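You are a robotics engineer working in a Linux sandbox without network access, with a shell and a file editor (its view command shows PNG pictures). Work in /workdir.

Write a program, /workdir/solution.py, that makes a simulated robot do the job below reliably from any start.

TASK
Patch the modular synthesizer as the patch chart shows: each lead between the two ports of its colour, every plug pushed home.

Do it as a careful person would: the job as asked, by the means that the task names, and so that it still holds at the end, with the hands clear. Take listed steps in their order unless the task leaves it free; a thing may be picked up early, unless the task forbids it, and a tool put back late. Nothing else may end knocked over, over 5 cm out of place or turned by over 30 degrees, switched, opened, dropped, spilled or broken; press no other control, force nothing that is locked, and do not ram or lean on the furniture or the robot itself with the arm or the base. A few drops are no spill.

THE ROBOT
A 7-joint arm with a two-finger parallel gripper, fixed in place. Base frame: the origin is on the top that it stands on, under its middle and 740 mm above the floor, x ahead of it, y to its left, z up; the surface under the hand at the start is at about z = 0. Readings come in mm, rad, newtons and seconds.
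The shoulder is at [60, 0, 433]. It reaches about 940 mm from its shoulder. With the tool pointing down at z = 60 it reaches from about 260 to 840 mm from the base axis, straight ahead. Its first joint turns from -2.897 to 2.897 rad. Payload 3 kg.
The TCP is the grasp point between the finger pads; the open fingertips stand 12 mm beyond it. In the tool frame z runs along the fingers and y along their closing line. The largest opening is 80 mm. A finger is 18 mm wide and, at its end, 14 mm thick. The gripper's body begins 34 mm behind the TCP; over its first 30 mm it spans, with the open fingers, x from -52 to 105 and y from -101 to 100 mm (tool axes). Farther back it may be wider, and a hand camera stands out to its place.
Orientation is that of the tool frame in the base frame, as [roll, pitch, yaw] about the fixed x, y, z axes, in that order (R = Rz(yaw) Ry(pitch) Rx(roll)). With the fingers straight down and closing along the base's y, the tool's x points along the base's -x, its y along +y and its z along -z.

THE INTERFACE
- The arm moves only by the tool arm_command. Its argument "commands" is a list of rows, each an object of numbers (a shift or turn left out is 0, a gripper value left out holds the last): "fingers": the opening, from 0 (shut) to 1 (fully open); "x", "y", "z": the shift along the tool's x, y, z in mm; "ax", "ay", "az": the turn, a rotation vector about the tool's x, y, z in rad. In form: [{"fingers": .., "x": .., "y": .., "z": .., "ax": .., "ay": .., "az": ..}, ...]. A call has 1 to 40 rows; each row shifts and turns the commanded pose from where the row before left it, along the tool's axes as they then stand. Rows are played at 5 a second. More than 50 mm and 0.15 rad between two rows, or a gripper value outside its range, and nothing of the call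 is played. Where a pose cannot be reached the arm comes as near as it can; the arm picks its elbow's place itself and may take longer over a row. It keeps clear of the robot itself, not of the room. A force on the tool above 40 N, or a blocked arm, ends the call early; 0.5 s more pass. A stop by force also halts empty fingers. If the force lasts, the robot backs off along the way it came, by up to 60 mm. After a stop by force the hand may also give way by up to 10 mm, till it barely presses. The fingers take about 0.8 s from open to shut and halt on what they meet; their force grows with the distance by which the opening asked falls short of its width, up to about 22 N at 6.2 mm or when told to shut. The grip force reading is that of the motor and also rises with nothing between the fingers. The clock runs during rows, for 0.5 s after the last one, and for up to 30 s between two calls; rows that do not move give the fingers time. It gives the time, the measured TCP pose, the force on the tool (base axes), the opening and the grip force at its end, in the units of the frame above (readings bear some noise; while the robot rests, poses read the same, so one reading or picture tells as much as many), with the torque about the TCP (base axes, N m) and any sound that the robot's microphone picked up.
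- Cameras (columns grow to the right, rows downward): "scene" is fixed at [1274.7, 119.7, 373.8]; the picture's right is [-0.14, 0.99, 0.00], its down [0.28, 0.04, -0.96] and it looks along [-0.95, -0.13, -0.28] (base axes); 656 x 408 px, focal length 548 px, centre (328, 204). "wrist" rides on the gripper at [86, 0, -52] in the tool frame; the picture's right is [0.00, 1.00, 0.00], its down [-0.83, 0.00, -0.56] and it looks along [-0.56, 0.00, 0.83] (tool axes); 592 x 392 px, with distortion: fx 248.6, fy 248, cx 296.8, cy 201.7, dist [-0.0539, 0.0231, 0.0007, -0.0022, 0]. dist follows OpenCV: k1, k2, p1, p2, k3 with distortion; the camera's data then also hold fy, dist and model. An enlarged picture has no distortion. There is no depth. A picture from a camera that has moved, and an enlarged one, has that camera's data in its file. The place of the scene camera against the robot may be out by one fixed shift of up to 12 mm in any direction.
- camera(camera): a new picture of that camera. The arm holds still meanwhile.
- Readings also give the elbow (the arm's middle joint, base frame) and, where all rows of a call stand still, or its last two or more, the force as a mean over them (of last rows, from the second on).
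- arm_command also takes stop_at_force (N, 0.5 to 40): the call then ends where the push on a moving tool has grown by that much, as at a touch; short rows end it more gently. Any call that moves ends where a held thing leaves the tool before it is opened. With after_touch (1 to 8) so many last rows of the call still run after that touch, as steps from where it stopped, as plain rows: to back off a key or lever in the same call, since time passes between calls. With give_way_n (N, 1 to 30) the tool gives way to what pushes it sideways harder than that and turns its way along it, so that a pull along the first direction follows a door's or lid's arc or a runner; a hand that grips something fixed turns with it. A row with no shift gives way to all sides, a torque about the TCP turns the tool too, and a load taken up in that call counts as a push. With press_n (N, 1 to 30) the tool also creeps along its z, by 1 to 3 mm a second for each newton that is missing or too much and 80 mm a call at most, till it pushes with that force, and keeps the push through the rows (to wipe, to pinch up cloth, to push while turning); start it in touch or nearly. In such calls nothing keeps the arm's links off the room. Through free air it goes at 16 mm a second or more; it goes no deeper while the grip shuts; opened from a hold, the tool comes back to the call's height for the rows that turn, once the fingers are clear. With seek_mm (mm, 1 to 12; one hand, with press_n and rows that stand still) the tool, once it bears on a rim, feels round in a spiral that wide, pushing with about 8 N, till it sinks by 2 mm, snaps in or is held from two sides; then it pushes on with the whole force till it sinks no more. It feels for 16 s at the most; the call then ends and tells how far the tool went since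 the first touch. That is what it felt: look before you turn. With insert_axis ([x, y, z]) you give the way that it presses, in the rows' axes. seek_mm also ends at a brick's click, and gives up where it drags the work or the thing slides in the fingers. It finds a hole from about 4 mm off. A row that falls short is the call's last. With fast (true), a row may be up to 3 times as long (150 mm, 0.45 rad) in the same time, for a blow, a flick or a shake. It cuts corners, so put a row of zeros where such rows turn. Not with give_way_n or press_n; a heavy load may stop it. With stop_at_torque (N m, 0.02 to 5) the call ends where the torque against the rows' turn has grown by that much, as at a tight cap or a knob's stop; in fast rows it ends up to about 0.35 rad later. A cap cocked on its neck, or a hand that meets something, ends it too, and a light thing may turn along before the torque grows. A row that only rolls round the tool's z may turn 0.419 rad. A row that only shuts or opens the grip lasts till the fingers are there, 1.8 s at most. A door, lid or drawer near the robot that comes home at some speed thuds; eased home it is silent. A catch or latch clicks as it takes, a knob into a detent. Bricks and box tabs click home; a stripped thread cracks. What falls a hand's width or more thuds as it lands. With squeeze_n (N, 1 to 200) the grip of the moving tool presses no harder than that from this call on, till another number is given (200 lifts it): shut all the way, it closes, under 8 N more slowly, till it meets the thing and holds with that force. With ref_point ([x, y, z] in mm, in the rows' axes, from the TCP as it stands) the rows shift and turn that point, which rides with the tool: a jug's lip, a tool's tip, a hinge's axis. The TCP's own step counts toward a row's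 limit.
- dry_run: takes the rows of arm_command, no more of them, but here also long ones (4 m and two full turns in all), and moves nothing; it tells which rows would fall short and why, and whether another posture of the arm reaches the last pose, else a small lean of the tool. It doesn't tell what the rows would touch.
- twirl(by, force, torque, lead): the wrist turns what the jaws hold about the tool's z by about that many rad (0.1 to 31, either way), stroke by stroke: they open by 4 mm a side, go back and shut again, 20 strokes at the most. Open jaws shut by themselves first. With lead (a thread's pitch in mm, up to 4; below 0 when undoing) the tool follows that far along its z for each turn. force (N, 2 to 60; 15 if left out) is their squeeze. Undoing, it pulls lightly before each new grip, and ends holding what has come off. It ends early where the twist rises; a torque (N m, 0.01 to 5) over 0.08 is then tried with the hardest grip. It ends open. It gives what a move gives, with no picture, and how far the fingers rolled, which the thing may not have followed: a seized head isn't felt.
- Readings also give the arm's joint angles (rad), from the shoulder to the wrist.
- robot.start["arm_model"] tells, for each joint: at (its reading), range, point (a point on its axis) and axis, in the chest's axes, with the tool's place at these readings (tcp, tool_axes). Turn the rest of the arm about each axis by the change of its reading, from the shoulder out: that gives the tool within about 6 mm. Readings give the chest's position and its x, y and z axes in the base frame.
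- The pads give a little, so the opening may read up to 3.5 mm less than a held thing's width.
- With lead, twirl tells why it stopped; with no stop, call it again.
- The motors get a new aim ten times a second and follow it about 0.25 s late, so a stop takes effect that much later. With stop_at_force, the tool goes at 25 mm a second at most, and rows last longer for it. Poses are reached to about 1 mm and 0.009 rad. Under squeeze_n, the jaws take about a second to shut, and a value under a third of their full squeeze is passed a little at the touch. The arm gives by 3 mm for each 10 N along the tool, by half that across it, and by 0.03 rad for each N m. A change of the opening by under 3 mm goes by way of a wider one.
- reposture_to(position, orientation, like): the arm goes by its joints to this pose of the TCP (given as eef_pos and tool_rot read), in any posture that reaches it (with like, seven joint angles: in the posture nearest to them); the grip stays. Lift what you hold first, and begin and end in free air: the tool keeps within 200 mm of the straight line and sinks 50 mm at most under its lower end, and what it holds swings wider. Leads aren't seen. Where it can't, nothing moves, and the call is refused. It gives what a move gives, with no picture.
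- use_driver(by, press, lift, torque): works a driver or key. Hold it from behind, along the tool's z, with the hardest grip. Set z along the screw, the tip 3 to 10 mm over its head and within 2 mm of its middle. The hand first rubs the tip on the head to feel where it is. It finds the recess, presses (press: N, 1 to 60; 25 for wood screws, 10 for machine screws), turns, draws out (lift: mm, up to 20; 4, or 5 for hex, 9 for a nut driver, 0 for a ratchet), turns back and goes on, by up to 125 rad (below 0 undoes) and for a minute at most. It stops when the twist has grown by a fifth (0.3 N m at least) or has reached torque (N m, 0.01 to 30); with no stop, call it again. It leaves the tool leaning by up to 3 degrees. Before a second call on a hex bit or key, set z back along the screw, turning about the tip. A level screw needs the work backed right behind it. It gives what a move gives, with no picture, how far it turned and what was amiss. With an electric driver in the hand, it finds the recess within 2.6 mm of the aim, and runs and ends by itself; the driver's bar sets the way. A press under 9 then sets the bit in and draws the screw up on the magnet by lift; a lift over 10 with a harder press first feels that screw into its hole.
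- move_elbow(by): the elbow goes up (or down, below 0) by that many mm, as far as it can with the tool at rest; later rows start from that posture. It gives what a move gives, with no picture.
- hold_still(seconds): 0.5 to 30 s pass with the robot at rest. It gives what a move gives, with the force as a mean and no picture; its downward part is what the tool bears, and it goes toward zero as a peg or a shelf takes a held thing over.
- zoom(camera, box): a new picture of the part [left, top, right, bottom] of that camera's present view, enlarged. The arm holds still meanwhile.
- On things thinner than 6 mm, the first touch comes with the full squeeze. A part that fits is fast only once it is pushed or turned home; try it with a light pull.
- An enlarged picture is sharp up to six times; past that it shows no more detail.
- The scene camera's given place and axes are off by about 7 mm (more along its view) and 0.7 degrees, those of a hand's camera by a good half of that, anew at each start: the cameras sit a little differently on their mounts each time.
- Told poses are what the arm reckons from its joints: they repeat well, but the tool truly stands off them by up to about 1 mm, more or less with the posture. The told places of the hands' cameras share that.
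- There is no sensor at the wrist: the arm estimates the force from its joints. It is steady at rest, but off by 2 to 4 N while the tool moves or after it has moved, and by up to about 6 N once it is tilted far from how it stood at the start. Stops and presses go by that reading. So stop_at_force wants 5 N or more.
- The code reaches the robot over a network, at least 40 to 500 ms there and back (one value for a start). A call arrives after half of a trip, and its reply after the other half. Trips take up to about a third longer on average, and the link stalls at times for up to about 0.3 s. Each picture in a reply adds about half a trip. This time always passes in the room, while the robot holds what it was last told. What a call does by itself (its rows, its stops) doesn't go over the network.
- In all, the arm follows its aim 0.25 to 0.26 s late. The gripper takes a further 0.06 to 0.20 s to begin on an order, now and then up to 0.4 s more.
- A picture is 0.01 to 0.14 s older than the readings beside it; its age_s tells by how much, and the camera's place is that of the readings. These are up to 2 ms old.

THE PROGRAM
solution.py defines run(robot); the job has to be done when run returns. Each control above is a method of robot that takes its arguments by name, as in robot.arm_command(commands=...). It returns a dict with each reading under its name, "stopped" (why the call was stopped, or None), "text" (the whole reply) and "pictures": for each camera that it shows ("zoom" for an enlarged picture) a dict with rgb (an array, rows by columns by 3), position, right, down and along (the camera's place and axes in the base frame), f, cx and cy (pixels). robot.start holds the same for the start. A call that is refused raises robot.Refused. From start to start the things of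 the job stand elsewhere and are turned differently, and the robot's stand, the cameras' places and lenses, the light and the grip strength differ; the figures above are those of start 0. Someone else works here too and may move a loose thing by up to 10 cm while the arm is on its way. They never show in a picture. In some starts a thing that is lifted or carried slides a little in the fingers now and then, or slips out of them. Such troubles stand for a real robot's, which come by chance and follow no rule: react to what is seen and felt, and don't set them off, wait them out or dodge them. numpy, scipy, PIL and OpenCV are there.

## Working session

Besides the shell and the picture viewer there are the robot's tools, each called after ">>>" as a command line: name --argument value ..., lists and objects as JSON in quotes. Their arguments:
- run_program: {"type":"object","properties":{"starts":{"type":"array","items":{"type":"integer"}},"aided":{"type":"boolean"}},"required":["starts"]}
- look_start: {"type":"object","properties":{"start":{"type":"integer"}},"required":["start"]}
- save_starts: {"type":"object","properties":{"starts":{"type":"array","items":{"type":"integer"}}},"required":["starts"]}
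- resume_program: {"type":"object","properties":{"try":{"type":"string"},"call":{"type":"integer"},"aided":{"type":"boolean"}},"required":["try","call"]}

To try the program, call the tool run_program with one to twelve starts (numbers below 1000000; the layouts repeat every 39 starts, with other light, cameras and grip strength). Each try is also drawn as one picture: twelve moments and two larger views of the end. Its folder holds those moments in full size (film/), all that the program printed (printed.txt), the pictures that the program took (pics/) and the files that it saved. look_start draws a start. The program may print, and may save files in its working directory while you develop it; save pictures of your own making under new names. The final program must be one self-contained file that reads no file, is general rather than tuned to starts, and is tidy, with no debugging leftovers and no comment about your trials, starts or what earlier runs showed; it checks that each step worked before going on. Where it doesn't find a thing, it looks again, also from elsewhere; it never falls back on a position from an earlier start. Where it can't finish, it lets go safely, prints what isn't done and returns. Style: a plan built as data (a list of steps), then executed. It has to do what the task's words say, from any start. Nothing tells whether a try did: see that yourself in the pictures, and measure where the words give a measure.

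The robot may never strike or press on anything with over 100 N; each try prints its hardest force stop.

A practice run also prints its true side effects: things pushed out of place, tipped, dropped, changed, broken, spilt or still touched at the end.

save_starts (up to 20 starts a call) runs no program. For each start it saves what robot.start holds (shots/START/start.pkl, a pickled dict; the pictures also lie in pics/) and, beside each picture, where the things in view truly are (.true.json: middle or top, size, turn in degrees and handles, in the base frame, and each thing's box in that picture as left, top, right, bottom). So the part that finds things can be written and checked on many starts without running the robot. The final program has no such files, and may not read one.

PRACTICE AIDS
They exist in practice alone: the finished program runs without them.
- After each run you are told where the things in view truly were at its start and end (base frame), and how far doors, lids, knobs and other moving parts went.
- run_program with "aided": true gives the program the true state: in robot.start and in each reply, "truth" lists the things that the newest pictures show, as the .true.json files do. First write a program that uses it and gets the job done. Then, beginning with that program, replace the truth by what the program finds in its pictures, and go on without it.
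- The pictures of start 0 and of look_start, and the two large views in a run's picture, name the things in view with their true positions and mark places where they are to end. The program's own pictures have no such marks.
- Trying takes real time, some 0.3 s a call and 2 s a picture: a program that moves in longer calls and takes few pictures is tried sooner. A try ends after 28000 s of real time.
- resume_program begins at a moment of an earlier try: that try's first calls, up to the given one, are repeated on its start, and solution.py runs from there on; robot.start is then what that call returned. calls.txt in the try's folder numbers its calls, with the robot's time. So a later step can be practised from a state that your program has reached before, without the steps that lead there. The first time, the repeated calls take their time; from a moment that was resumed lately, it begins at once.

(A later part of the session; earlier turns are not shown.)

```bash
cd /workdir && cat src/d_arm.py src/e_plan.py
```

```text
# ---------------------------------------------------------------- the arm

def hand_axes(heading, tilt):
    """The camera's side of the hand faces `heading`; `tilt` swings the fingers from straight down to that side."""
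    return axes_from(level(heading) * np.sin(tilt) - UP * np.cos(tilt), level(heading) * np.cos(tilt) + UP * np.sin(tilt))


def heading_of(hand):
    return azimuth(hand.axes[:, 1]) + np.pi / 2


def tilt_of(hand):
    return np.arctan2(hand.axes[:, 2] @ level(heading_of(hand)), -hand.axes[2, 2])


def hub_for(hand):
    """A pose above this one and above everything on the table, where the arm is at ease."""
    axes = hand_axes(heading_of(hand), np.clip(tilt_of(hand), -0.85, 0.85))
    wrist = (hand.at - axes[:, 2] * WRIST_LENGTH) * [1, 1, 0]
    outwards = np.clip(np.linalg.norm(wrist), 390, 660) - np.linalg.norm(wrist)
    return Pose(hand.at + unit(wrist) * outwards, axes).at_height(HUB_HEIGHT)


def poses_along(path, step):
    """Even steps from the path's first pose through the others, the first left out."""
    poses = []
    for start, goal in zip(path, path[1:]):
        swing = turn_of(goal.axes @ start.axes.T)
        count = np.ceil(max(np.linalg.norm(goal.at - start.at) / step, np.linalg.norm(swing) / min(0.14, step / 180), 1))
        poses += [Pose(start.at + (goal.at - start.at) * t, turn(swing * t) @ start.axes)
                  for t in np.arange(1, count + 1) / count]
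    return poses


def excess(amount, scale):
    """A cost that is 0 up to an amount of 0 and 1 at `scale`."""
    return (np.maximum(amount, 0) / scale) ** 2


class Linkage:
    """The arm's joints. It works on many postures at once, one in each row."""

    # Balls round the links: a blend of elbow, wrist and flange, a shift along the sixth axis, a radius.
    BALLS = np.array([[1, 0, 0, 0, 90], [0.7, 0.3, 0, 0, 65], [0.45, 0.55, 0, 45, 65], [0.2, 0.8, 0, 75, 50],
                      [0, 1, 0, 75, 58], [0, 1, 0, 0, 58], [0, 0.5, 0.5, 0, 60]])

    def __init__(self, start):
        model = {name: np.array(value) for name, value in start["arm_model"].items()}
        self.zero, self.limits, self.axes = model["at"], model["range"], model["axis"]
        self.points = model["point"] + start["chest position"]
        self.tool = Pose(model["tcp"] + start["chest position"], model["tool_axes"].T)
        self.skews = np.cross(np.eye(3), (self.axes / np.linalg.norm(self.axes, axis=1, keepdims=True))[:, None])

    def forward(self, joints):
        """The tool's place and axes, and each joint's point and axis."""
        angles = (joints - self.zero)[..., None, None]
        turns = np.eye(3) + np.sin(angles) * self.skews + (1 - np.cos(angles)) * (self.skews @ self.skews)
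        axes, shift = np.tile(np.eye(3), (len(joints), 1, 1)), np.zeros((len(joints), 3))
        points, directions = [], []
        for k in range(7):
            points.append(axes @ self.points[k] + shift)
            directions.append(axes @ self.axes[k])
            axes = axes @ turns[:, k]
            shift = points[-1] - axes @ self.points[k]
        return axes @ self.tool.at + shift, axes @ self.tool.axes, np.stack(points, 1), np.stack(directions, 1)

    def towards(self, joints, goal, most=np.inf):
        """The least change of the joints towards the goal, and how far off they were."""
        at, axes, points, directions = self.forward(joints)
        jacobian = np.concatenate([np.cross(directions, at[:, None] - points) / 300, directions], -1)
        swing = goal.axes @ axes.transpose(0, 2, 1)
        miss = np.column_stack([(goal.at - at) / 300, (swing - swing.transpose(0, 2, 1))[:, [2, 0, 1], [1, 2, 0]] / 2])
        size = np.linalg.norm(miss, axis=1)
        miss = miss * np.minimum(1, most / (size + 1e-9))[:, None]
        weights = np.linalg.solve(jacobian.transpose(0, 2, 1) @ jacobian + 1e-4 * np.eye(6), miss[..., None])
        return joints + (jacobian @ weights)[..., 0], size

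    def postures(self, goal):
        """Postures that reach the goal, with the elbow in various places."""
        joints = np.array([[azimuth(goal.at) + swing, lean, -swing, 2.1, 0, 1, wrist] for swing, lean, wrist in
                           itertools.product(np.linspace(-1.5, 1.5, 9), (-0.5, 0.2, 0.9), (-3, -0.8, 1.4))])
        for _ in range(25):
            joints, miss = self.towards(joints, goal, most=0.3)
        joints = wrapped(joints, self.limits.mean(1) - np.pi)
        aligned = (self.forward(joints)[1] * goal.axes).sum((1, 2)) > 2.9
        distinct = []
        for posture in joints[aligned & (miss < 0.003) & (self.margins(joints) > 0.1)]:
            if all(np.abs(posture - other).max() > 0.22 for other in distinct):
                distinct.append(posture)
        return np.reshape(distinct, (-1, 7))

    def margins(self, joints):
        return np.minimum(joints - self.limits[:, 0], self.limits[:, 1] - joints).min(-1)

    def follow(self, joints, path):
        """The joints at each step of the path, as the arm would move them."""
        track = [joints]
        for pose in poses_along(path, 35):
            track.append(self.towards(track[-1], pose)[0])
        return np.array(track)

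    def strain(self, track, room):
        """For each posture: about 0 where the track is easy, more near limits and obstacles, infinite past them."""
        _, _, points, directions = self.forward(track.reshape(-1, 7))
        balls = self.BALLS[:, :3] @ points[:, [3, 5, 6]] + self.BALLS[:, 3:4] * directions[:, None, 5]
        gaps = room.gaps(balls) - self.BALLS[:, 4]
        gaps[:, 4:] = np.minimum(gaps[:, 4:], np.linalg.norm(balls[:, 4:] - self.points[0], axis=-1) - 175)
        gap = gaps.min(1).reshape(track.shape[:2]).min(0)
        elbow = points[:, 3, 2].reshape(track.shape[:2]).min(0)
        margin, jump = self.margins(track).min(0), np.abs(np.diff(track, axis=0)).max((0, 2))
        cost = excess(50 - gap, 25) + excess(0.35 - margin, 0.15) + excess(jump - 0.3, 0.15) + excess(700 - elbow, 200)
        self.last = np.column_stack([gap, margin, np.minimum(track - self.limits[:, 0], self.limits[:, 1] - track).min(0).argmin(1) + 1, jump, elbow])[np.argmin(np.where((gap > 5) & (margin > 0.06) & (jump < 0.7), cost, np.inf))] if len(gap) else 0  #DEV
        return np.where((gap > 5) & (margin > 0.06) & (jump < 0.7), cost, np.inf)

    def least_strain(self, path, room):
        return self.strain(self.follow(self.postures(path[0]), path), room).min(initial=np.inf)


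class Arm:
    """Moves, fingers and the wrist camera."""

    def __init__(self, robot):
        self.robot, self.state = robot, robot.start
        self.linkage = Linkage(robot.start)
        self.mount = self.pose.inverse() @ View(robot.start["pictures"]["wrist"]).told
        self.correction = np.zeros(6)

    @property
    def pose(self):
        return Pose(np.array(self.state["eef_pos"], float), Rotation.from_euler("xyz", self.state["tool_rot"]).as_matrix())

    @property
    def joints(self):
        return np.array([self.state["joint angles"]], float)

    @property
    def opening(self):
        return self.state["gripper_width"]

    def command(self, rows, **options):
        self.state = self.robot.arm_command(commands=rows, **options)
        return self.state["stopped"]

    def move(self, *goals, step=45, opening=None):
        poses = [self.pose] + poses_along([self.pose, *goals], step)
        expected = self.linkage.follow(self.joints, [self.pose, *goals])[-1, 0]  #DEV
        moves = [a.inverse() @ b for a, b in zip(poses, poses[1:])]
        rows = [dict(zip(("x", "y", "z", "ax", "ay", "az"), map(float, np.r_[move.at, turn_of(move.axes)]))) for move in moves]
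        if opening is not None:
            rows[0]["fingers"] = opening / 80
        for first in range(0, len(rows), 40):
            if self.command(rows[first:first + 40]):
                trace("STOP", self.state["stopped"], self.pose.at)  #DEV
                raise Setback(f"a move was stopped ({self.state['stopped']})")
        miss = self.pose.inverse() @ goals[-1]
        trace("  move", goals[-1].at.round(), len(rows), "miss %.1f %.3f" % (np.linalg.norm(miss.at), np.linalg.norm(turn_of(miss.axes))), "F %.0f" % np.linalg.norm(self.state["ft_force"]), self.joints[0], "dq %.2f" % np.abs(expected - self.joints[0]).max())  #DEV
        if np.linalg.norm(miss.at) > 8 or np.linalg.norm(turn_of(miss.axes)) > 0.08:
            raise Setback("a pose is out of reach")

    def strain(self, path, room):
        """The strain of going through these poses from where the arm stands."""
        return self.linkage.strain(self.linkage.follow(self.joints, [self.pose, *path]), room)[0]

    def prepare(self, path, room):
        """Go from hub to hub, to the path's first pose, in the posture from which the path is easiest."""
        linkage, hub = self.linkage, path[0]
        postures = linkage.postures(hub)
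        track = self.joints + np.linspace(0, 1, 31)[:, None, None] * (postures - self.joints)
        places = linkage.forward(track.reshape(-1, 7))[0].reshape(31, -1, 3)
        stray = np.linalg.norm(places - np.linspace(self.pose.at, hub.at, 31)[:, None], axis=-1).max(0)
        costs = linkage.strain(linkage.follow(postures, path), room) + linkage.strain(track, room) / 4 + 0.7 + (stray / 120) ** 2
        straight = self.strain(path, room)
        trace("  prepare", straight, costs.min(initial=np.inf), stray[np.argmin(costs)] if len(costs) else 0)  #DEV
        if straight < costs.min(initial=np.inf):
            return self.move(hub)
        if not np.isfinite(costs).any():
            raise Setback("the way ahead is out of reach")
        try:
            self.state = self.robot.reposture_to(position=hub.at.tolist(), like=postures[np.argmin(costs)].tolist(),
                                                 orientation=Rotation.from_matrix(hub.axes).as_euler("xyz").tolist())
        except self.robot.Refused as refusal:
            raise Setback(f"the arm can't change its posture ({refusal})")
        trace("  reposture", postures[np.argmin(costs)], self.joints[0] - postures[np.argmin(costs)], self.state["stopped"], self.pose.at - hub.at)  #DEV
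        if self.state["stopped"]:
            raise Setback(f"a move was stopped ({self.state['stopped']})")

    def fingers(self, opening):
        self.command([{"fingers": opening / 80}])

    def press_down(self, force, **options):
        """Creep straight down until the tool pushes with that force; tells whether a snap was heard."""
        self.command([{}] * 3, press_n=force, insert_axis=[float(v) for v in -self.pose.axes[2]], **options)
        trace("press", force, options, self.state["stopped"], [l for l in self.state["text"].split("\n") if "heard" in l or "touch" in l])  #DEV
        return "snap" in self.state["text"]

    def looking(self, eye, heading, pitch=0.0):
        """The hand pose that puts the camera at `eye`, looking down or by `pitch` towards the heading."""
        along = self.mount.axes[:, 2]
        axes = hand_axes(heading, pitch - np.arctan2(along[0], along[2]))
        return Pose(np.asarray(eye, float) - axes @ self.mount.at, axes)

    def look(self):
        return View(self.robot.camera(camera="wrist")["pictures"]["wrist"], self.correction)

    def look_between_fingers(self, spot):
        """An enlarged view of a tool-frame spot, and the hand's pose when it was taken."""
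        lens = View(self.robot.start["pictures"]["wrist"])
        lens.pose = self.mount
        size = np.array(lens.rgb.shape[1::-1], float)
        half = size / 6.5
        middle = np.clip(lens.project(spot)[0], half, size - half)
        reply = self.robot.zoom(camera="wrist", box=[float(v) for v in np.r_[middle - half, middle + half]])
        view = View(reply["pictures"]["zoom"], self.correction)
        return view, view.told @ self.mount.inverse()


# ---------------------------------------------------------------- room for the hand

def box_surface(low, high, spacing):
    ticks = [np.linspace(a, b, int(np.ceil((b - a) / spacing)) + 1) for a, b in zip(low, high)]
    points = np.array(list(itertools.product(*ticks)))
    return points[(np.isclose(points, low) | np.isclose(points, high)).any(1)]


def box_distance(points, low, high):
    low, high = np.asarray(low), np.asarray(high)
    beyond = [np.maximum(low[..., k] - points[..., k], points[..., k] - high[..., k]) for k in range(3)]
    return np.sqrt(sum(np.maximum(b, 0) ** 2 for b in beyond)) + np.minimum(np.max(beyond, axis=0), 0)


def beads(start, end, radius):
    """A rod as balls: rows of x, y, z and radius."""
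    return np.column_stack([np.linspace(start, end, 6), np.full(6, radius)])


def arch(start, end):
    """Points on a cable that stands between two jacks."""
    t = np.linspace(0, np.pi, 21)[:, None]
    rise = np.sqrt(max(CABLE_LENGTH ** 2 - 1.5 * np.sum((end - start) ** 2), 0)) / 2.25
    return start + (end - start) * (1 - np.cos(t)) / 2 + UP * (BODY_LENGTH + rise * np.sin(t))


BODY_POINTS = np.vstack([box_surface(low, high, 14 if high[2] > -100 else 45) for low, high in BODY_BOXES])
FINGER_POINTS = np.vstack([box_surface(low, high, 9) for low, high in FINGER_BOXES])


class Room:
    """What the hand and the arm have to keep clear of: blocks, rigid balls and the cables of patched leads."""

    def __init__(self, panel=None, chart=None, filled=(), leads=(), loose=(), floor=MAT_THICKNESS):
        self.panel, base = panel, Pose(np.zeros(3), np.eye(3))
        self.blocks = [(base, [-2000, -2000, -100], [2000, 2000, floor]), (base, [-200, -225, 0], [152, 225, 103]),
                       (base, [-200, -95, 0], [135, 95, 260])]
        self.blocks += [block for block in ((panel, CASE_LOW, CASE_HIGH), (chart, CARD_LOW, CARD_HIGH)) if block[0]]
        if panel:
            self.jacks = [panel.place(jack_spot(port)) for port in filled]
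            self.balls = np.vstack(
                [beads(spot, spot + UP * (KNOB_HEIGHT - 6), KNOB_RADIUS) for spot in panel.place(knob_spots())]
                + [beads(spot, spot + UP * BODY_LENGTH, BARREL_RADIUS) for spot in self.jacks]
                + [beads(plug.front, plug.front - plug.axis * BARREL_LENGTH, BARREL_RADIUS) for plug in loose])
            self.cables = np.vstack([[-UP * 999]] + [arch(*panel.place([jack_spot(port) for port in ports])) for ports in leads])

    def gaps(self, points):
        """The distance of each point from the nearest block."""
        return np.min([box_distance(frame.local(points), low, high) for frame, low, high in self.blocks], axis=0)

    def crowding(self, hands):
        """For each pose: 0 with ample room, more as it gets tight, infinite where the hand would touch a rigid thing."""
        at, axes = np.array([hand.at for hand in hands])[:, None], np.array([hand.axes for hand in hands])

        def from_boxes(points, boxes):
            return box_distance(((points - at) @ axes)[:, :, None], boxes[:, 0], boxes[:, 1]).min(-1)

        fingers, body = (np.minimum(self.gaps(at + points @ axes.transpose(0, 2, 1)).min(1),
                                    (from_boxes(self.balls[:, :3], boxes) - self.balls[:, 3]).min(1))
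                         for points, boxes in ((FINGER_POINTS, FINGER_BOXES), (BODY_POINTS, BODY_BOXES)))
        cables = from_boxes(self.cables, np.vstack([BODY_BOXES, FINGER_BOXES])).min(1)
        cost = excess(14 - body, 5) + excess(5 - fingers, 5) + excess(12 - cables, 8)
        return np.where((fingers > 0.5) & (body > 2), cost, np.inf)

    def crowding_along(self, path):
        return self.crowding([pose for pose in poses_along(path, 40) if pose.at[2] < 290] or path[-1:]).max()


# ---------------------------------------------------------------- grips and routes

Grip = namedtuple("Grip", "cost plug hand held")
Route = namedtuple("Route", "grip side descent lift carry leaving")

# Angles in degrees between plug and fingers, with their costs. Above 0 the tip points to the camera's side.
TRIES = 0  #DEV
SLANTS = {40: 0.2, 43: 0, 48: 0.3, 54: 0.8, -45: 1.5, -54: 0.8, -62: 0.3, -68: 0.1, -74: 0, -80: 0, -86: 0.1}
# Angles in degrees from the synthesizer's front at which a lead's free end may be laid, with their costs.
TRAILS = {0: 0, -25: 1, 25: 1, -50: 3, 50: 3, -80: 5}


def held_plug(slant, depth):
    """A plug in the tool frame, at `slant` to the fingers, whose corner reaches `depth` past its axis."""
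    axis = np.array([np.sin(abs(slant)), np.cos(slant)])
    point = FINGER_CORNER * [-1, 1] - depth * np.array([-axis[1], axis[0]])
    enters, leaves = (-FINGER_CORNER[0] - point[0]) / axis[0], np.min((FINGER_CORNER - point) / axis)
    x, z = point + axis * ((enters + leaves) / 2 + GRIP_SPOT)
    return Plug(np.array([x * np.sign(slant), 0, z]), np.array([np.sin(slant), 0, np.cos(slant)]))


def hand_holding(held, plug, side):
    """The hand pose at which `held` coincides with `plug`, the hand leaning out to `side` of it."""
    return Pose(plug.front, axes_from(plug.axis, side)) @ Pose(held.front, axes_from(held.axis, -UP)).inverse()


def hand_over(held, spot, side):
    """The hand pose at which the held plug stands upright with its tip at the spot."""
    return hand_holding(held, Plug(spot + UP * TIP_LENGTH, -UP), side)


def grips_for(plug, room):
    """Ways to take hold of a loose plug."""
    upper = unit(UP - plug.axis * plug.axis[2] + 1e-6)
    rolls = range(-180, 180, 30) if abs(plug.axis[2]) > 0.7 else (0, -12, 12, -25, 25)
    depths, grips = np.array([9, 7, 5.2, 4.2, 3.4]), []
    for (slant, penalty), roll in itertools.product(SLANTS.items(), rolls):
        helds = [held_plug(np.radians(slant), depth) for depth in depths]
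        hands = [hand_holding(held, plug, turn(plug.axis * np.radians(roll)) @ upper) for held in helds]
        costs = room.crowding(hands) + penalty + (depths[0] - depths) / 4 + (roll / 40) ** 2
        best = np.argmin(costs)
        grips.append(Grip(costs[best], plug, hands[best], helds[best]))
    return [grip for grip in grips if np.isfinite(grip.cost)]


def swing_between(start, goal):
    return wrapped(heading_of(goal) - heading_of(start))


def free_carries(held, jack, side, room):
    """Paths for a lead's first plug: set the hanging end down, then draw the plug to above the jack."""
    for (angle, cost), reach, swing in itertools.product(TRAILS.items(), (220, 175), (0, -0.6, 0.6, -1.2, 1.2)):
        trail, first_side = turn(UP * np.radians(angle)) @ -room.panel.axes[:, 1], turn(UP * swing) @ side
        if max(trail @ side, trail @ first_side) > 0.35 or not 290 < np.linalg.norm((jack + trail * 150)[:2]) < 740:
            continue
        landing = jack + trail * reach
        start = landing + first_side * 55 - UP * (room.gaps(landing + UP * 20) - 20).clip(0, PANEL_HEIGHT - MAT_THICKNESS)
        crossed = [np.linalg.norm(np.linspace(jack, landing, 12) - spot, axis=1).min() for spot in room.jacks]
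        rest = room.panel.local(jack + trail * 135)
        cost += excess(45 - np.array(crossed), 22).sum() + (220 - reach) / 60 + abs(swing) * 0.7
        cost += excess(70 - box_distance(rest, CASE_LOW, CASE_HIGH), 15) if rest[1] < CASE_LOW[1] + 20 or abs(rest[0]) > 150 else 0
        path = [hand_over(held, start + UP * 180, first_side), hand_over(held, start + UP * 120, first_side),
                hand_over(held, jack + (start - jack) * [0.4, 0.4, 0] + UP * 40, turn(UP * swing * 0.3) @ side),
                hand_over(held, jack + UP * 25, side)]
        yield cost, [hub_for(path[0])] + path


def tethered_carries(grip, jack, side, room, anchor):
    """Paths for a lead's second plug, within the cable's reach of the first."""
    forwards = -room.panel.axes[:, 1]
    lifted = grip.hand.shifted(UP * 35 + unit((anchor - grip.plug.front) * [1, 1, 0]) * 8)
    for out, height in itertools.product((0, 70), (55, 160)):
        ending = [hand_over(grip.held, spot, side) for spot in (jack + side * 60 + UP * height, jack + side * 10 + UP * 40, jack + UP * 25)]
        swing = turn_of(ending[0].axes @ lifted.axes.T)
        middle = (lifted.at + ending[0].at) / 2 + forwards * out
        path = [lifted, Pose(middle, turn(swing / 2) @ lifted.axes).at_height(max(ending[0].at[2], lifted.at[2]))] + ending
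        span = max(np.linalg.norm(pose.place(grip.held.front - grip.held.axis * BODY_LENGTH) - anchor - UP * BODY_LENGTH) for pose in path)
        yield out / 100 + height / 200 + excess(span - 0.75 * CABLE_LENGTH, 15), path


def way_out(hand, room):
    """From a plug that was let go to a hub."""
    back, farther = (hand.shifted(-hand.axes[:, 2] * by) for by in (45, 130))
    clear = farther if room.crowding([farther])[0] < 0.2 else back.shifted(UP * 70)
    hub = hub_for(clear)
    return [back, clear, Pose((clear.at + hub.at) / 2, clear.axes).at_height(max(clear.at[2], 260)), hub]


def way_in(hand):
    """From a hub down to a grip; the last pose but one is for a last look at the plug."""
    back = unit(UP - hand.axes[:, 2])
    return [hub_for(hand), hand.shifted(back * 70).at_height(max(hand.at[2] + 80, 220)), hand.shifted(back * 70), hand]


def options_for(plugs, jack, room, twist_scale):
    """Pairs of a grip and a side that the hand leans to at the jack, cheapest first, near repeats left out."""
    sides = [turn(UP * angle) @ room.panel.axes[:, 1] for angle in np.radians(np.arange(0, 360, 10))]
    crowding, options, given = {}, [], []
    for grip in (grip for plug in plugs for grip in grips_for(plug, room)):
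        seated = [hand_over(grip.held, jack - UP * TIP_LENGTH, side) for side in sides]
        if tuple(grip.held.front) not in crowding:
            crowding[tuple(grip.held.front)] = room.crowding(seated)
        options += [(grip.cost + cost + (swing_between(grip.hand, hand) / twist_scale) ** 2, grip, side)
                    for side, hand, cost in zip(sides, seated, crowding[tuple(grip.held.front)]) if np.isfinite(cost)]
    for cost, grip, side in sorted(options, key=lambda option: option[0]):
        marks = np.r_[grip.hand.at / 100, grip.hand.axes.ravel(), side]
        if not given or np.abs(np.array(given) - marks).max(1).min() > 0.19:
            given.append(marks)
            yield cost, grip, side


def plan_route(linkage, room, plugs, jack, anchor):
    """The best way to grip one of the plugs and bring it to the jack; `anchor` is the jack of its other end, if any."""
    best, known = (np.inf, None), {}

    def once(key, work):
        if key not in known:
            known[key] = work()
        return known[key]

    def cheapest(carries, before, after):
        found = (np.inf, None)
        for cost, path in sorted(carries, key=lambda item: item[0])[:16]:
            cost += room.crowding_along(path) if cost < min(found[0], best[0]) else 0
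            cost += linkage.least_strain(before + path + after, room) if cost < min(found[0], best[0]) else np.inf
            found = min(found, (cost, path), key=lambda item: item[0])
        return found

    for count, (cost, grip, side) in enumerate(options_for(plugs, jack, room, 4.0 if anchor is None else 1.0)):
        if cost >= best[0] or count >= (60 if best[1] else 300):
            break
        descent, seated = way_in(grip.hand), hand_over(grip.held, jack - UP * TIP_LENGTH, side)
        leaving, stance = [seated] + way_out(seated, room), tuple(np.r_[grip.held.axis, side].round(2))
        cost += once(("descent", tuple(grip.hand.at)), lambda: room.crowding_along(descent[1:3]))
        cost += once(("leaving", stance), lambda: room.crowding_along(leaving[1:4]))
        if cost + once(("seated", stance), lambda: linkage.least_strain(leaving, room)) >= best[0]:
            continue
        if anchor is None:
            lift = [grip.hand.shifted(UP * 40), grip.hand.at_height(190), hub_for(grip.hand)]
            cost += once(("lift", tuple(grip.hand.at)), lambda: linkage.least_strain(descent + lift, room))
            extra, carry = once(("carry", stance), lambda: cheapest(free_carries(grip.held, jack, side, room), [], leaving))
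        else:
            lift, (extra, carry) = [], cheapest(tethered_carries(grip, jack, side, room, anchor), descent, leaving)
        trace('     try', round(np.degrees(np.arctan2(grip.held.axis[0], grip.held.axis[2]))), round(np.degrees(wrapped(azimuth(side) - azimuth(room.panel.axes[:, 1])))), cost, extra, linkage.last) if TRIES else 0  #DEV
        if cost + extra < best[0]:
            best = (cost + extra, Route(grip, side, descent, lift, carry, leaving))
            parts = (grip.cost, cost - grip.cost, extra, known["seated", stance])  #DEV
    if best[1] is None:
        raise Setback("no way was found to grip the plug and bring it to its jack")
    trace("route", "slant %.0f" % np.degrees(np.arctan2(best[1].grip.held.axis[0], best[1].grip.held.axis[2])), "lean %.0f" % np.degrees(wrapped(azimuth(best[1].side) - azimuth(room.panel.axes[:, 1]))), "cost", np.array(parts), "n", count, "via", room.panel.local(best[1].carry[-4].at - jack + room.panel.at).round(), np.degrees(swing_between(best[1].carry[-1], best[1].carry[-4])).round())  #DEV
    return best[1]
```

```bash
cd /workdir && cat src/f_job.py dev/hooks.py dev/build.sh dev/offline.py dev/mock.py
```

```text
# ---------------------------------------------------------------- the job

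Step = namedtuple("Step", "action arguments")


class Job:
    """What is known of the scene, and the actions that the plan's steps name."""

    def __init__(self, robot):
        self.arm = Arm(robot)
        self.panel = self.chart = self.gains = None
        self.patch = {}    # colour -> its two ports
        self.filled = {}   # port -> colour
        self.loose = {}    # colour -> loose plugs as last seen

    def jack(self, port):
        return self.panel.place(jack_spot(port))

    @property
    def backwards(self):
        return azimuth(self.panel.axes[:, 1])

    def room(self, but=None):
        leads = [ports for ports in self.patch.values() if all(port in self.filled for port in ports)]
        loose = [plug for colour, plugs in self.loose.items() if colour != but for plug in plugs]
        bottoms = [min(plug.front[2], middle_of(plug)[2]) - BARREL_RADIUS for plug in self.loose.get(but, [])]
        floor = 0.0 if bottoms and max(bottoms) < MAT_THICKNESS / 2 else MAT_THICKNESS
        return Room(self.panel, self.chart, self.filled, leads, loose, floor + (self.panel.at[2] - PANEL_HEIGHT if self.panel else 0))

    def look_from(self, poses):
        """A view from each of the poses; the arm comes and goes by way of a hub."""
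        arm, views = self.arm, []
        first, last = (pose if pose.at[2] > HUB_HEIGHT else hub_for(pose) for pose in (poses[0], poses[-1]))
        arm.prepare([first, *poses, last], self.room())
        for pose in poses:
            arm.move(pose, opening=0)
            views.append(arm.look())
        arm.move(last)
        return views

    # -- survey

    def find_panel(self):
        arm = self.arm
        arm.move(arm.pose.at_height(max(arm.pose.at[2], HUB_HEIGHT)), opening=0)
        facing, best = azimuth(arm.pose.at), (0.0, None)
        for offset in np.radians([0, -45, 45, -90, 90]):
            bearing = np.clip(facing + offset, -2.4, 2.4)
            view, = self.look_from([Pose(level(bearing) * 370 + UP * 450, hand_axes(bearing + np.pi, 0.1))])
            best = max(best, match_panel(view), key=lambda match: match[0])
            trace("match", best[0], best[1] and best[1].at)  #DEV
            if best[0] > 0.66:
                break
        if best[0] < 0.5:
            raise Setback("the synthesizer wasn't found")
        view, = self.look_from([arm.looking(best[1].at + UP * 330, azimuth(best[1].at) + np.pi)])
        score, panel = match_panel(view)
        trace("match", score, panel and panel.at)  #DEV
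        if score < 0.55:
            raise Setback("the synthesizer wasn't found")
        self.panel = panel
        return view

    def survey(self):
        arm = self.arm
        views = [self.find_panel()]
        views += self.look_from([arm.looking(self.panel.place(eye), self.backwards + swing, pitch) for eye, swing, pitch in (
            ((0, -70, 290), 0, 0), ((90, -70, 300), 0.25, 0.65), ((0, -20, 330), 0, 0.75), ((-90, -70, 300), -0.25, 0.65),
            ((-130, -110, 270), -0.3, 0.15), ((130, -110, 270), 0.3, 0.15))])
        for reach in (14, 4):
            self.panel, arm.correction = adjust_panel(views, self.panel, arm.correction, reach)
        self.gains = white_gains(views[:2], self.panel)
        face, readings = find_chart(views[2:5], self.panel), []
        for view in views[2:5]:
            with contextlib.suppress(Setback):
                readings.append(read_chart(view, face, self.gains))
        if not readings or any(patch != readings[0][0] for patch, _ in readings):
            raise Setback("the chart couldn't be read")
        self.patch, self.chart = readings[0]
        for colour in self.patch:
            self.loose[colour] = self.loose_plugs([views[1]] + views[5:], colour)[0]
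            trace(colour, [self.panel.local(p.front) for p in self.loose[colour]])  #DEV

    # -- finding loose plugs

    def loose_plugs(self, views, colour):
        taken = [self.jack(port) + UP * 18 for port, owner in self.filled.items() if owner == colour]

        def wanted(points):
            height = points[..., 2] - self.panel.at[2]
            free = [np.linalg.norm(points - spot, axis=-1) > 22 for spot in taken]
            return np.all([height > -PANEL_HEIGHT, height < 90, self.chart.local(points)[..., 2] > 10] + free, axis=0)

        silhouettes = [Silhouette(view, colour, self.gains) for view in views]
        return [plug for plug in find_plugs(silhouettes, wanted) if wanted(middle_of(plug))], silhouettes

    def viewpoints(self, spot):
        """Three poses for a look at the spot from above, clear of the patched leads."""
        middle = self.panel.local(level(azimuth(spot)) * np.clip(np.linalg.norm(spot[:2]), 420, 640))
        height = 200 if middle[1] < -70 else 270
        first = 85 if self.panel.local(self.arm.pose.at)[0] > middle[0] else -85
        return [self.arm.looking(self.panel.place([middle[0] + aside, min(middle[1], 0) + ahead, height + up]), self.backwards)
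                for aside, ahead, up in ((first, 10, 0), (0, -55, 35), (-first, 10, 0))]

    def search(self, colour, spot):
        """The loose plugs of that colour: first where they are expected, then all about the synthesizer."""
        for place in [spot] + [self.panel.place([x, y, -46]) for y in (-130, 0) for x in (0, -170, 170)]:
            plugs, silhouettes = self.loose_plugs(self.look_from(self.viewpoints(place)), colour)
            if plugs:
                self.loose[colour] = plugs
                return plugs, silhouettes
        raise Setback(f"no loose {colour} plug was found")

    # -- one plug

    def pick(self, colour, route, silhouettes):
        arm, (_, plug, hand, held) = self.arm, route.grip
        arm.move(*route.descent[1:-1], opening=OPENING)
        closer, shares = fit_plug(silhouettes + [Silhouette(arm.look(), colour, self.gains)], plug)
        trace("pick", colour, self.panel.local(plug.front), plug.axis @ self.panel.axes, "refit", closer.front - plug.front, shares, "held", held.front)  #DEV
        if shares[-1] < 0.5:
            raise Setback(f"the {colour} plug has moved")
        hand = hand_holding(held, closer, -hand.axes[:, 2])
        arm.move(hand.shifted(unit(arm.pose.at - hand.at) * 14), step=25)
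        arm.move(hand, step=8)
        snapshot(self, "grip")  #DEV
        arm.fingers(0)
        trace("grip", arm.opening, arm.pose.at - hand.at)  #DEV
        if not 8.3 < arm.opening < 12:
            raise Setback(f"the fingers missed the {colour} plug's barrel")

    def measure(self, colour, held):
        if self.arm.opening < 7:
            raise Setback(f"the {colour} plug slipped out of the fingers")
        return fit_held(*self.arm.look_between_fingers(held.front - held.axis * 10), held)

    def insert(self, colour, port, held, side):
        arm, jack = self.arm, self.jack(port)

        def gap():
            return arm.pose.place(held.front) - jack

        for seek in (4, 5, 7):
            held = self.measure(colour, held)
            arm.move(hand_over(held, jack + UP * 10, side), step=12)
            arm.move(hand_over(held, jack + UP * 2.5, side), step=8)
            snapshot(self, "aim")  #DEV
            before = gap()  #DEV
            snapped = arm.press_down(15, seek_mm=seek)
            trace("seek", before @ self.panel.axes, gap() @ self.panel.axes, snapped)  #DEV
            if gap()[2] < 9 and (not snapped or gap()[2] > 0.8):
                snapped |= arm.press_down(24)
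                trace("push", gap() @ self.panel.axes, snapped)  #DEV
            if gap()[2] < (2.5 if snapped else 1.0):
                return
            arm.move(arm.pose.shifted(UP * (TIP_LENGTH + 25 - gap()[2])), step=12)
        raise Setback(f"the {colour} plug didn't go home")

    def plug_in(self, colour, port):
        arm, jack = self.arm, self.jack(port)
        other = next(p for p in self.patch[colour] if p != port)
        anchor = self.jack(other) if other in self.filled else None
        spot = np.mean([middle_of(p) for p in self.loose[colour]] or [self.panel.place([0, -100, -46])], axis=0)
        plugs, silhouettes = self.search(colour, spot)
        room = self.room(but=colour)
        route = plan_route(arm.linkage, room, plugs, jack, anchor)
        arm.prepare(route.descent + (route.lift or route.carry + route.leaving), room)
        self.pick(colour, route, silhouettes)
        if route.lift:
            arm.move(*route.lift, step=30)
            arm.prepare(route.carry + route.leaving, room)
            arm.move(route.carry[1], step=25)
        snapshot(self, "carry")  #DEV
        arm.move(*route.carry[2 if route.lift else 0:], step=18)
        self.insert(colour, port, route.grip.held, route.side)
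        self.filled[port] = colour
        trail = unit((route.carry[-4].at - route.side * 55 - jack) * [1, 1, 0])
        self.loose[colour] = [Plug(jack + trail * 150 - UP * 30, trail)] if anchor is None else []
        snapshot(self, "in")  #DEV
        arm.fingers(OPENING)
        leaving = way_out(arm.pose, room)
        arm.move(leaving[0], step=15)
        arm.move(*leaving[1:], step=35)
        snapshot(self, "done")  #DEV

    def park(self):
        self.look_from(self.viewpoints(self.panel.at))

    def recover(self):
        arm = self.arm
        with contextlib.suppress(Setback):
            arm.fingers(OPENING)
            if self.chart and arm.pose.at[2] < HUB_HEIGHT - 20:
                arm.move(*way_out(arm.pose, self.room()), step=25)


def build_plan(patch):
    """Work from the right end to the left, each lead's back-row plug first."""
    plan = []
    for colour, ports in sorted(patch.items(), key=lambda item: (-item[1][1].column, item[1][0].column)):
        for port in sorted(ports, key=lambda port: (-port.row, -abs(jack_spot(port)[0]))):
            plan.append(Step("plug_in", (colour, port)))
    return plan + [Step("park", ())]


def attempt(job, step, tries=3):
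    for _ in range(tries):
        try:
            trace("STEP", step, job.arm.state["clock"])  #DEV
            return getattr(job, step.action)(*step.arguments) or True
        except Setback as setback:
            trace("SETBACK", setback)  #DEV
            snapshot(job, "setback")  #DEV
            job.recover()
    return False


def run(robot):
    job = Job(robot)
    if not attempt(job, Step("survey", ())):
        print("not done: survey")
        return
    for step in build_plan(job.patch):
        if not attempt(job, step):
            print("not done:", step)
            break


# ---- development hooks
import time, traceback
np.set_printoptions(precision=2, suppress=True, linewidth=200)
_lines = []; _count = [0]; _t0 = time.time()
def trace(*a):
    _lines.append(" ".join(str(round(float(x), 3) if isinstance(x, (float, np.floating)) else x) for x in a).replace("array", "").replace("np.float64", ""))
    open("log.txt", "w").write("\n".join(_lines) + "\n")
def snapshot(job, name):
    if name not in SNAPS or job.panel is None: return
    r = job.arm.robot; pic = r.start["pictures"]["scene"]; P = job.panel.place([0, -50, 20]); d = P - pic["position"]; H, W = pic["rgb"].shape[:2]
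    z = d @ pic["along"]; u = pic["cx"] + pic["f"] * (d @ pic["right"]) / z; v = pic["cy"] + pic["f"] * (d @ pic["down"]) / z
    w = min(W, 520 * pic["f"] / z); h = w * H / W; u = np.clip(u, w / 2, W - w / 2); v = np.clip(v, h / 2, H - h / 2)
    im = r.zoom(camera="scene", box=[float(x) for x in (u - w / 2, v - h / 2, u + w / 2, v + h / 2)])["pictures"]["zoom"]["rgb"]
    _count[0] += 1; cv2.imwrite("s%02d_%s.png" % (_count[0], name), im[:, :, ::-1]); trace("snap", _count[0], name)
_run = run
def run(robot):
    try: _run(robot)
    except Exception: trace(traceback.format_exc())
    trace("real time", time.time() - _t0)
#!/bin/bash
# dev/build.sh dev "snap names" | final
cd /workdir
if [ "$1" = final ]; then cat src/[a-z]_*.py | grep -v '#DEV$' > solution.py
else cat src/[a-z]_*.py dev/hooks.py > solution.py; echo "SNAPS = '$2'.split()" >> solution.py; fi
python3 -c "import ast;ast.parse(open('solution.py').read())" && wc -l solution.py
import sys,glob,json,pickle,os,time
import numpy as np,cv2
np.set_printoptions(precision=2,suppress=True,linewidth=170)
def trace(*a): print(*[round(float(x),3) if isinstance(x,(float,np.floating)) else x for x in a])
exec(''.join(open(f).read() for f in sorted(glob.glob('/workdir/src/[a-z]_*.py'))))
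def pic(f):
    if f.endswith('.pkl'): return pickle.load(open(f,'rb'))['pic']
    p=json.load(open(f[:-4]+'.json')); p['rgb']=cv2.imread(f)[:,:,::-1].copy(); return p
sys.path.insert(0,'/workdir/dev')
from lay import layout
def draw(sils,plugs,name='view/m.png',half=40,k=5,centres=None):
    rows=[]
    for j,p in enumerate(plugs):
        row=[]
        for s in sils:
            c=s.view.project(middle_of(p))[0]; M=np.array([[k,0,k*(half-c[0])],[0,k,k*(half-c[1])]],float)
            im=cv2.warpAffine(s.view.rgb,M,(2*half*k,2*half*k),flags=cv2.INTER_CUBIC)[:,:,::-1].copy()
            M2=np.array([[k/2,0,k*(half-c[0])-k/4],[0,k/2,k*(half-c[1])-k/4]],float); f=cv2.warpAffine(s.field,M2,im.shape[:2],borderValue=-9)
            cs,_=cv2.findContours((f>0).astype(np.uint8),cv2.RETR_LIST,cv2.CHAIN_APPROX_NONE); cv2.drawContours(im,cs,-1,(255,255,255),1)
            P,cl=outline(p,s.view.pose.at)
            for u in s.view.project(P[cl])[0]: cv2.circle(im,tuple(int(round(t)) for t in (u-c+half)*k),2,(0,0,0),-1)
            row.append(im)
        rows.append(np.hstack(row))
    cv2.imwrite(name,np.vstack(rows))
"""offline mock: kinematics + planning only. usage: mock.py starts..."""
exec(open('/workdir/dev/offline.py').read())
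VERB=os.environ.get('V')
def trace(*a):
    if a[0] in ('route','SETBACK','     try') or VERB: print('   ',*[round(float(x),2) if isinstance(x,(float,np.floating)) else x for x in a])
def snapshot(*a): pass
PATCH=dict(red=((0,0),(1,0)),orange=((4,1),(5,0)),yellow=((1,1),(3,0)),green=((0,1),(2,0)),blue=((2,1),(4,0)),purple=((3,1),(5,1)))
U=dict(yellow=-220,blue=-132,purple=-44,red=44,green=132,orange=220)
class Fake:
    class Refused(Exception): pass
    def __init__(s,st): s.start=st; s.L=Linkage(st); s.q=np.array([st['joint angles']]); s.t=0; s.n=0; s.w=80; s.worst=9
    def state(s):
        at,ax,_,_=s.L.forward(s.q); return dict(eef_pos=at[0],tool_rot=Rotation.from_matrix(ax[0]).as_euler('xyz'),stopped=None,text='snap',clock=s.t,gripper_width=9.6,ft_force=[0,0,0],**{'joint angles':s.q[0]})
    def arm_command(s,commands,**o):
        at,ax,_,_=s.L.forward(s.q); p=Pose(at[0],ax[0])
        if 'press_n' in o: p=p.shifted(-UP*16.5); s.t+=4
        for r in commands:
            p=p@Pose(np.array([r.get(k,0) for k in 'xyz']),turn([r.get(k,0) for k in ('ax','ay','az')]))
            for _ in range(2): s.q=s.L.towards(s.q,p)[0]
            s.worst=min(s.worst,s.L.margins(s.q)[0]); s.t+=.2
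        s.t+=.8; return s.state()
    def reposture_to(s,position,orientation,like): s.q=np.array([like]); s.n+=1; s.t+=5; return s.state()
def mock(start,rng):
    st=pickle.load(open('/workdir/shots/%d/start.pkl'%start,'rb')); o,F=layout(start); panel=Pose(o,F); r=Fake(st); job=Job(r)
    job.arm.look=lambda:None
    job.arm.move(job.arm.pose.at_height(350)); b=azimuth(job.arm.pose.at)
    job.look_from([Pose(level(b)*370+UP*450,hand_axes(b+np.pi,.1))]); job.look_from([job.arm.looking(o+UP*330,azimuth(o)+np.pi)])
    job.panel=panel
    job.look_from([job.arm.looking(panel.place(eye),job.backwards+sw,pi) for eye,sw,pi in (((0,-70,290),0,0),((90,-70,300),.25,.65),((0,-20,330),0,.75),((-90,-70,300),-.25,.65),((-130,-110,270),-.3,.15),((130,-110,270),.3,.15))])
    n=F@unit([rng.uniform(-.09,.03),-.86,.5]); job.chart=Pose(panel.place([rng.uniform(45,80),rng.uniform(242,251),160]),axes_from(n,np.cross(UP,n)))
    job.patch={c:tuple(Port(*p) for p in v) for c,v in PATCH.items()}
    job.loose={c:[Plug(panel.place([u+d,-74,-40.5]),F[:,1]) for d in (-22,22)] for c,u in U.items()}
    def loose_plugs(views,colour):
        P=job.loose[colour]
        if len(P)==2: return P,[]
        a=next(job.jack(p) for p,c in job.filled.items() if c==colour); tr=turn(UP*rng.uniform(-.25,.25))@P[0].axis; at=a+tr*rng.uniform(125,180); inc=np.radians(rng.uniform(15,55))
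        l=panel.local(at); at[2]=(57 if abs(l[0])<179 and -41<l[1]<83 else 11)+1.5; ax=turn(UP*rng.uniform(-.5,.5))@tr*np.cos(inc)-UP*np.sin(inc)
        return [Plug(at-ax*14,ax)],[]
    job.loose_plugs=loose_plugs; job.measure=lambda c,h:h
    global fit_plug,Silhouette
    fit_plug=lambda s,p:(p,[1]); Silhouette=lambda *a:None
    for step in build_plan(job.patch):
        t=time.time(); r.worst=9; t0=r.t
        if step.arguments: print('%-6s %d%s'%(step.arguments[0],step.arguments[1][0],'FB'[step.arguments[1][1]]),end='')
        try: getattr(job,step.action)(*step.arguments)
        except Setback as e:
            print('  FAIL',e); job.filled[step.arguments[1]]=step.arguments[0]; job.loose[step.arguments[0]]=[Plug(job.jack(step.arguments[1])-F[:,1]*150,-F[:,1])]
        if r.worst<.08 or time.time()-t>6: print('       margin %.2f cpu %.1f'%(r.worst,time.time()-t))
    print('sim time',round(r.t),'repostures',r.n)
if __name__=='__main__':
    for s in sys.argv[1:]:
        print('== start',s); mock(int(s),np.random.default_rng(int(s)))
```

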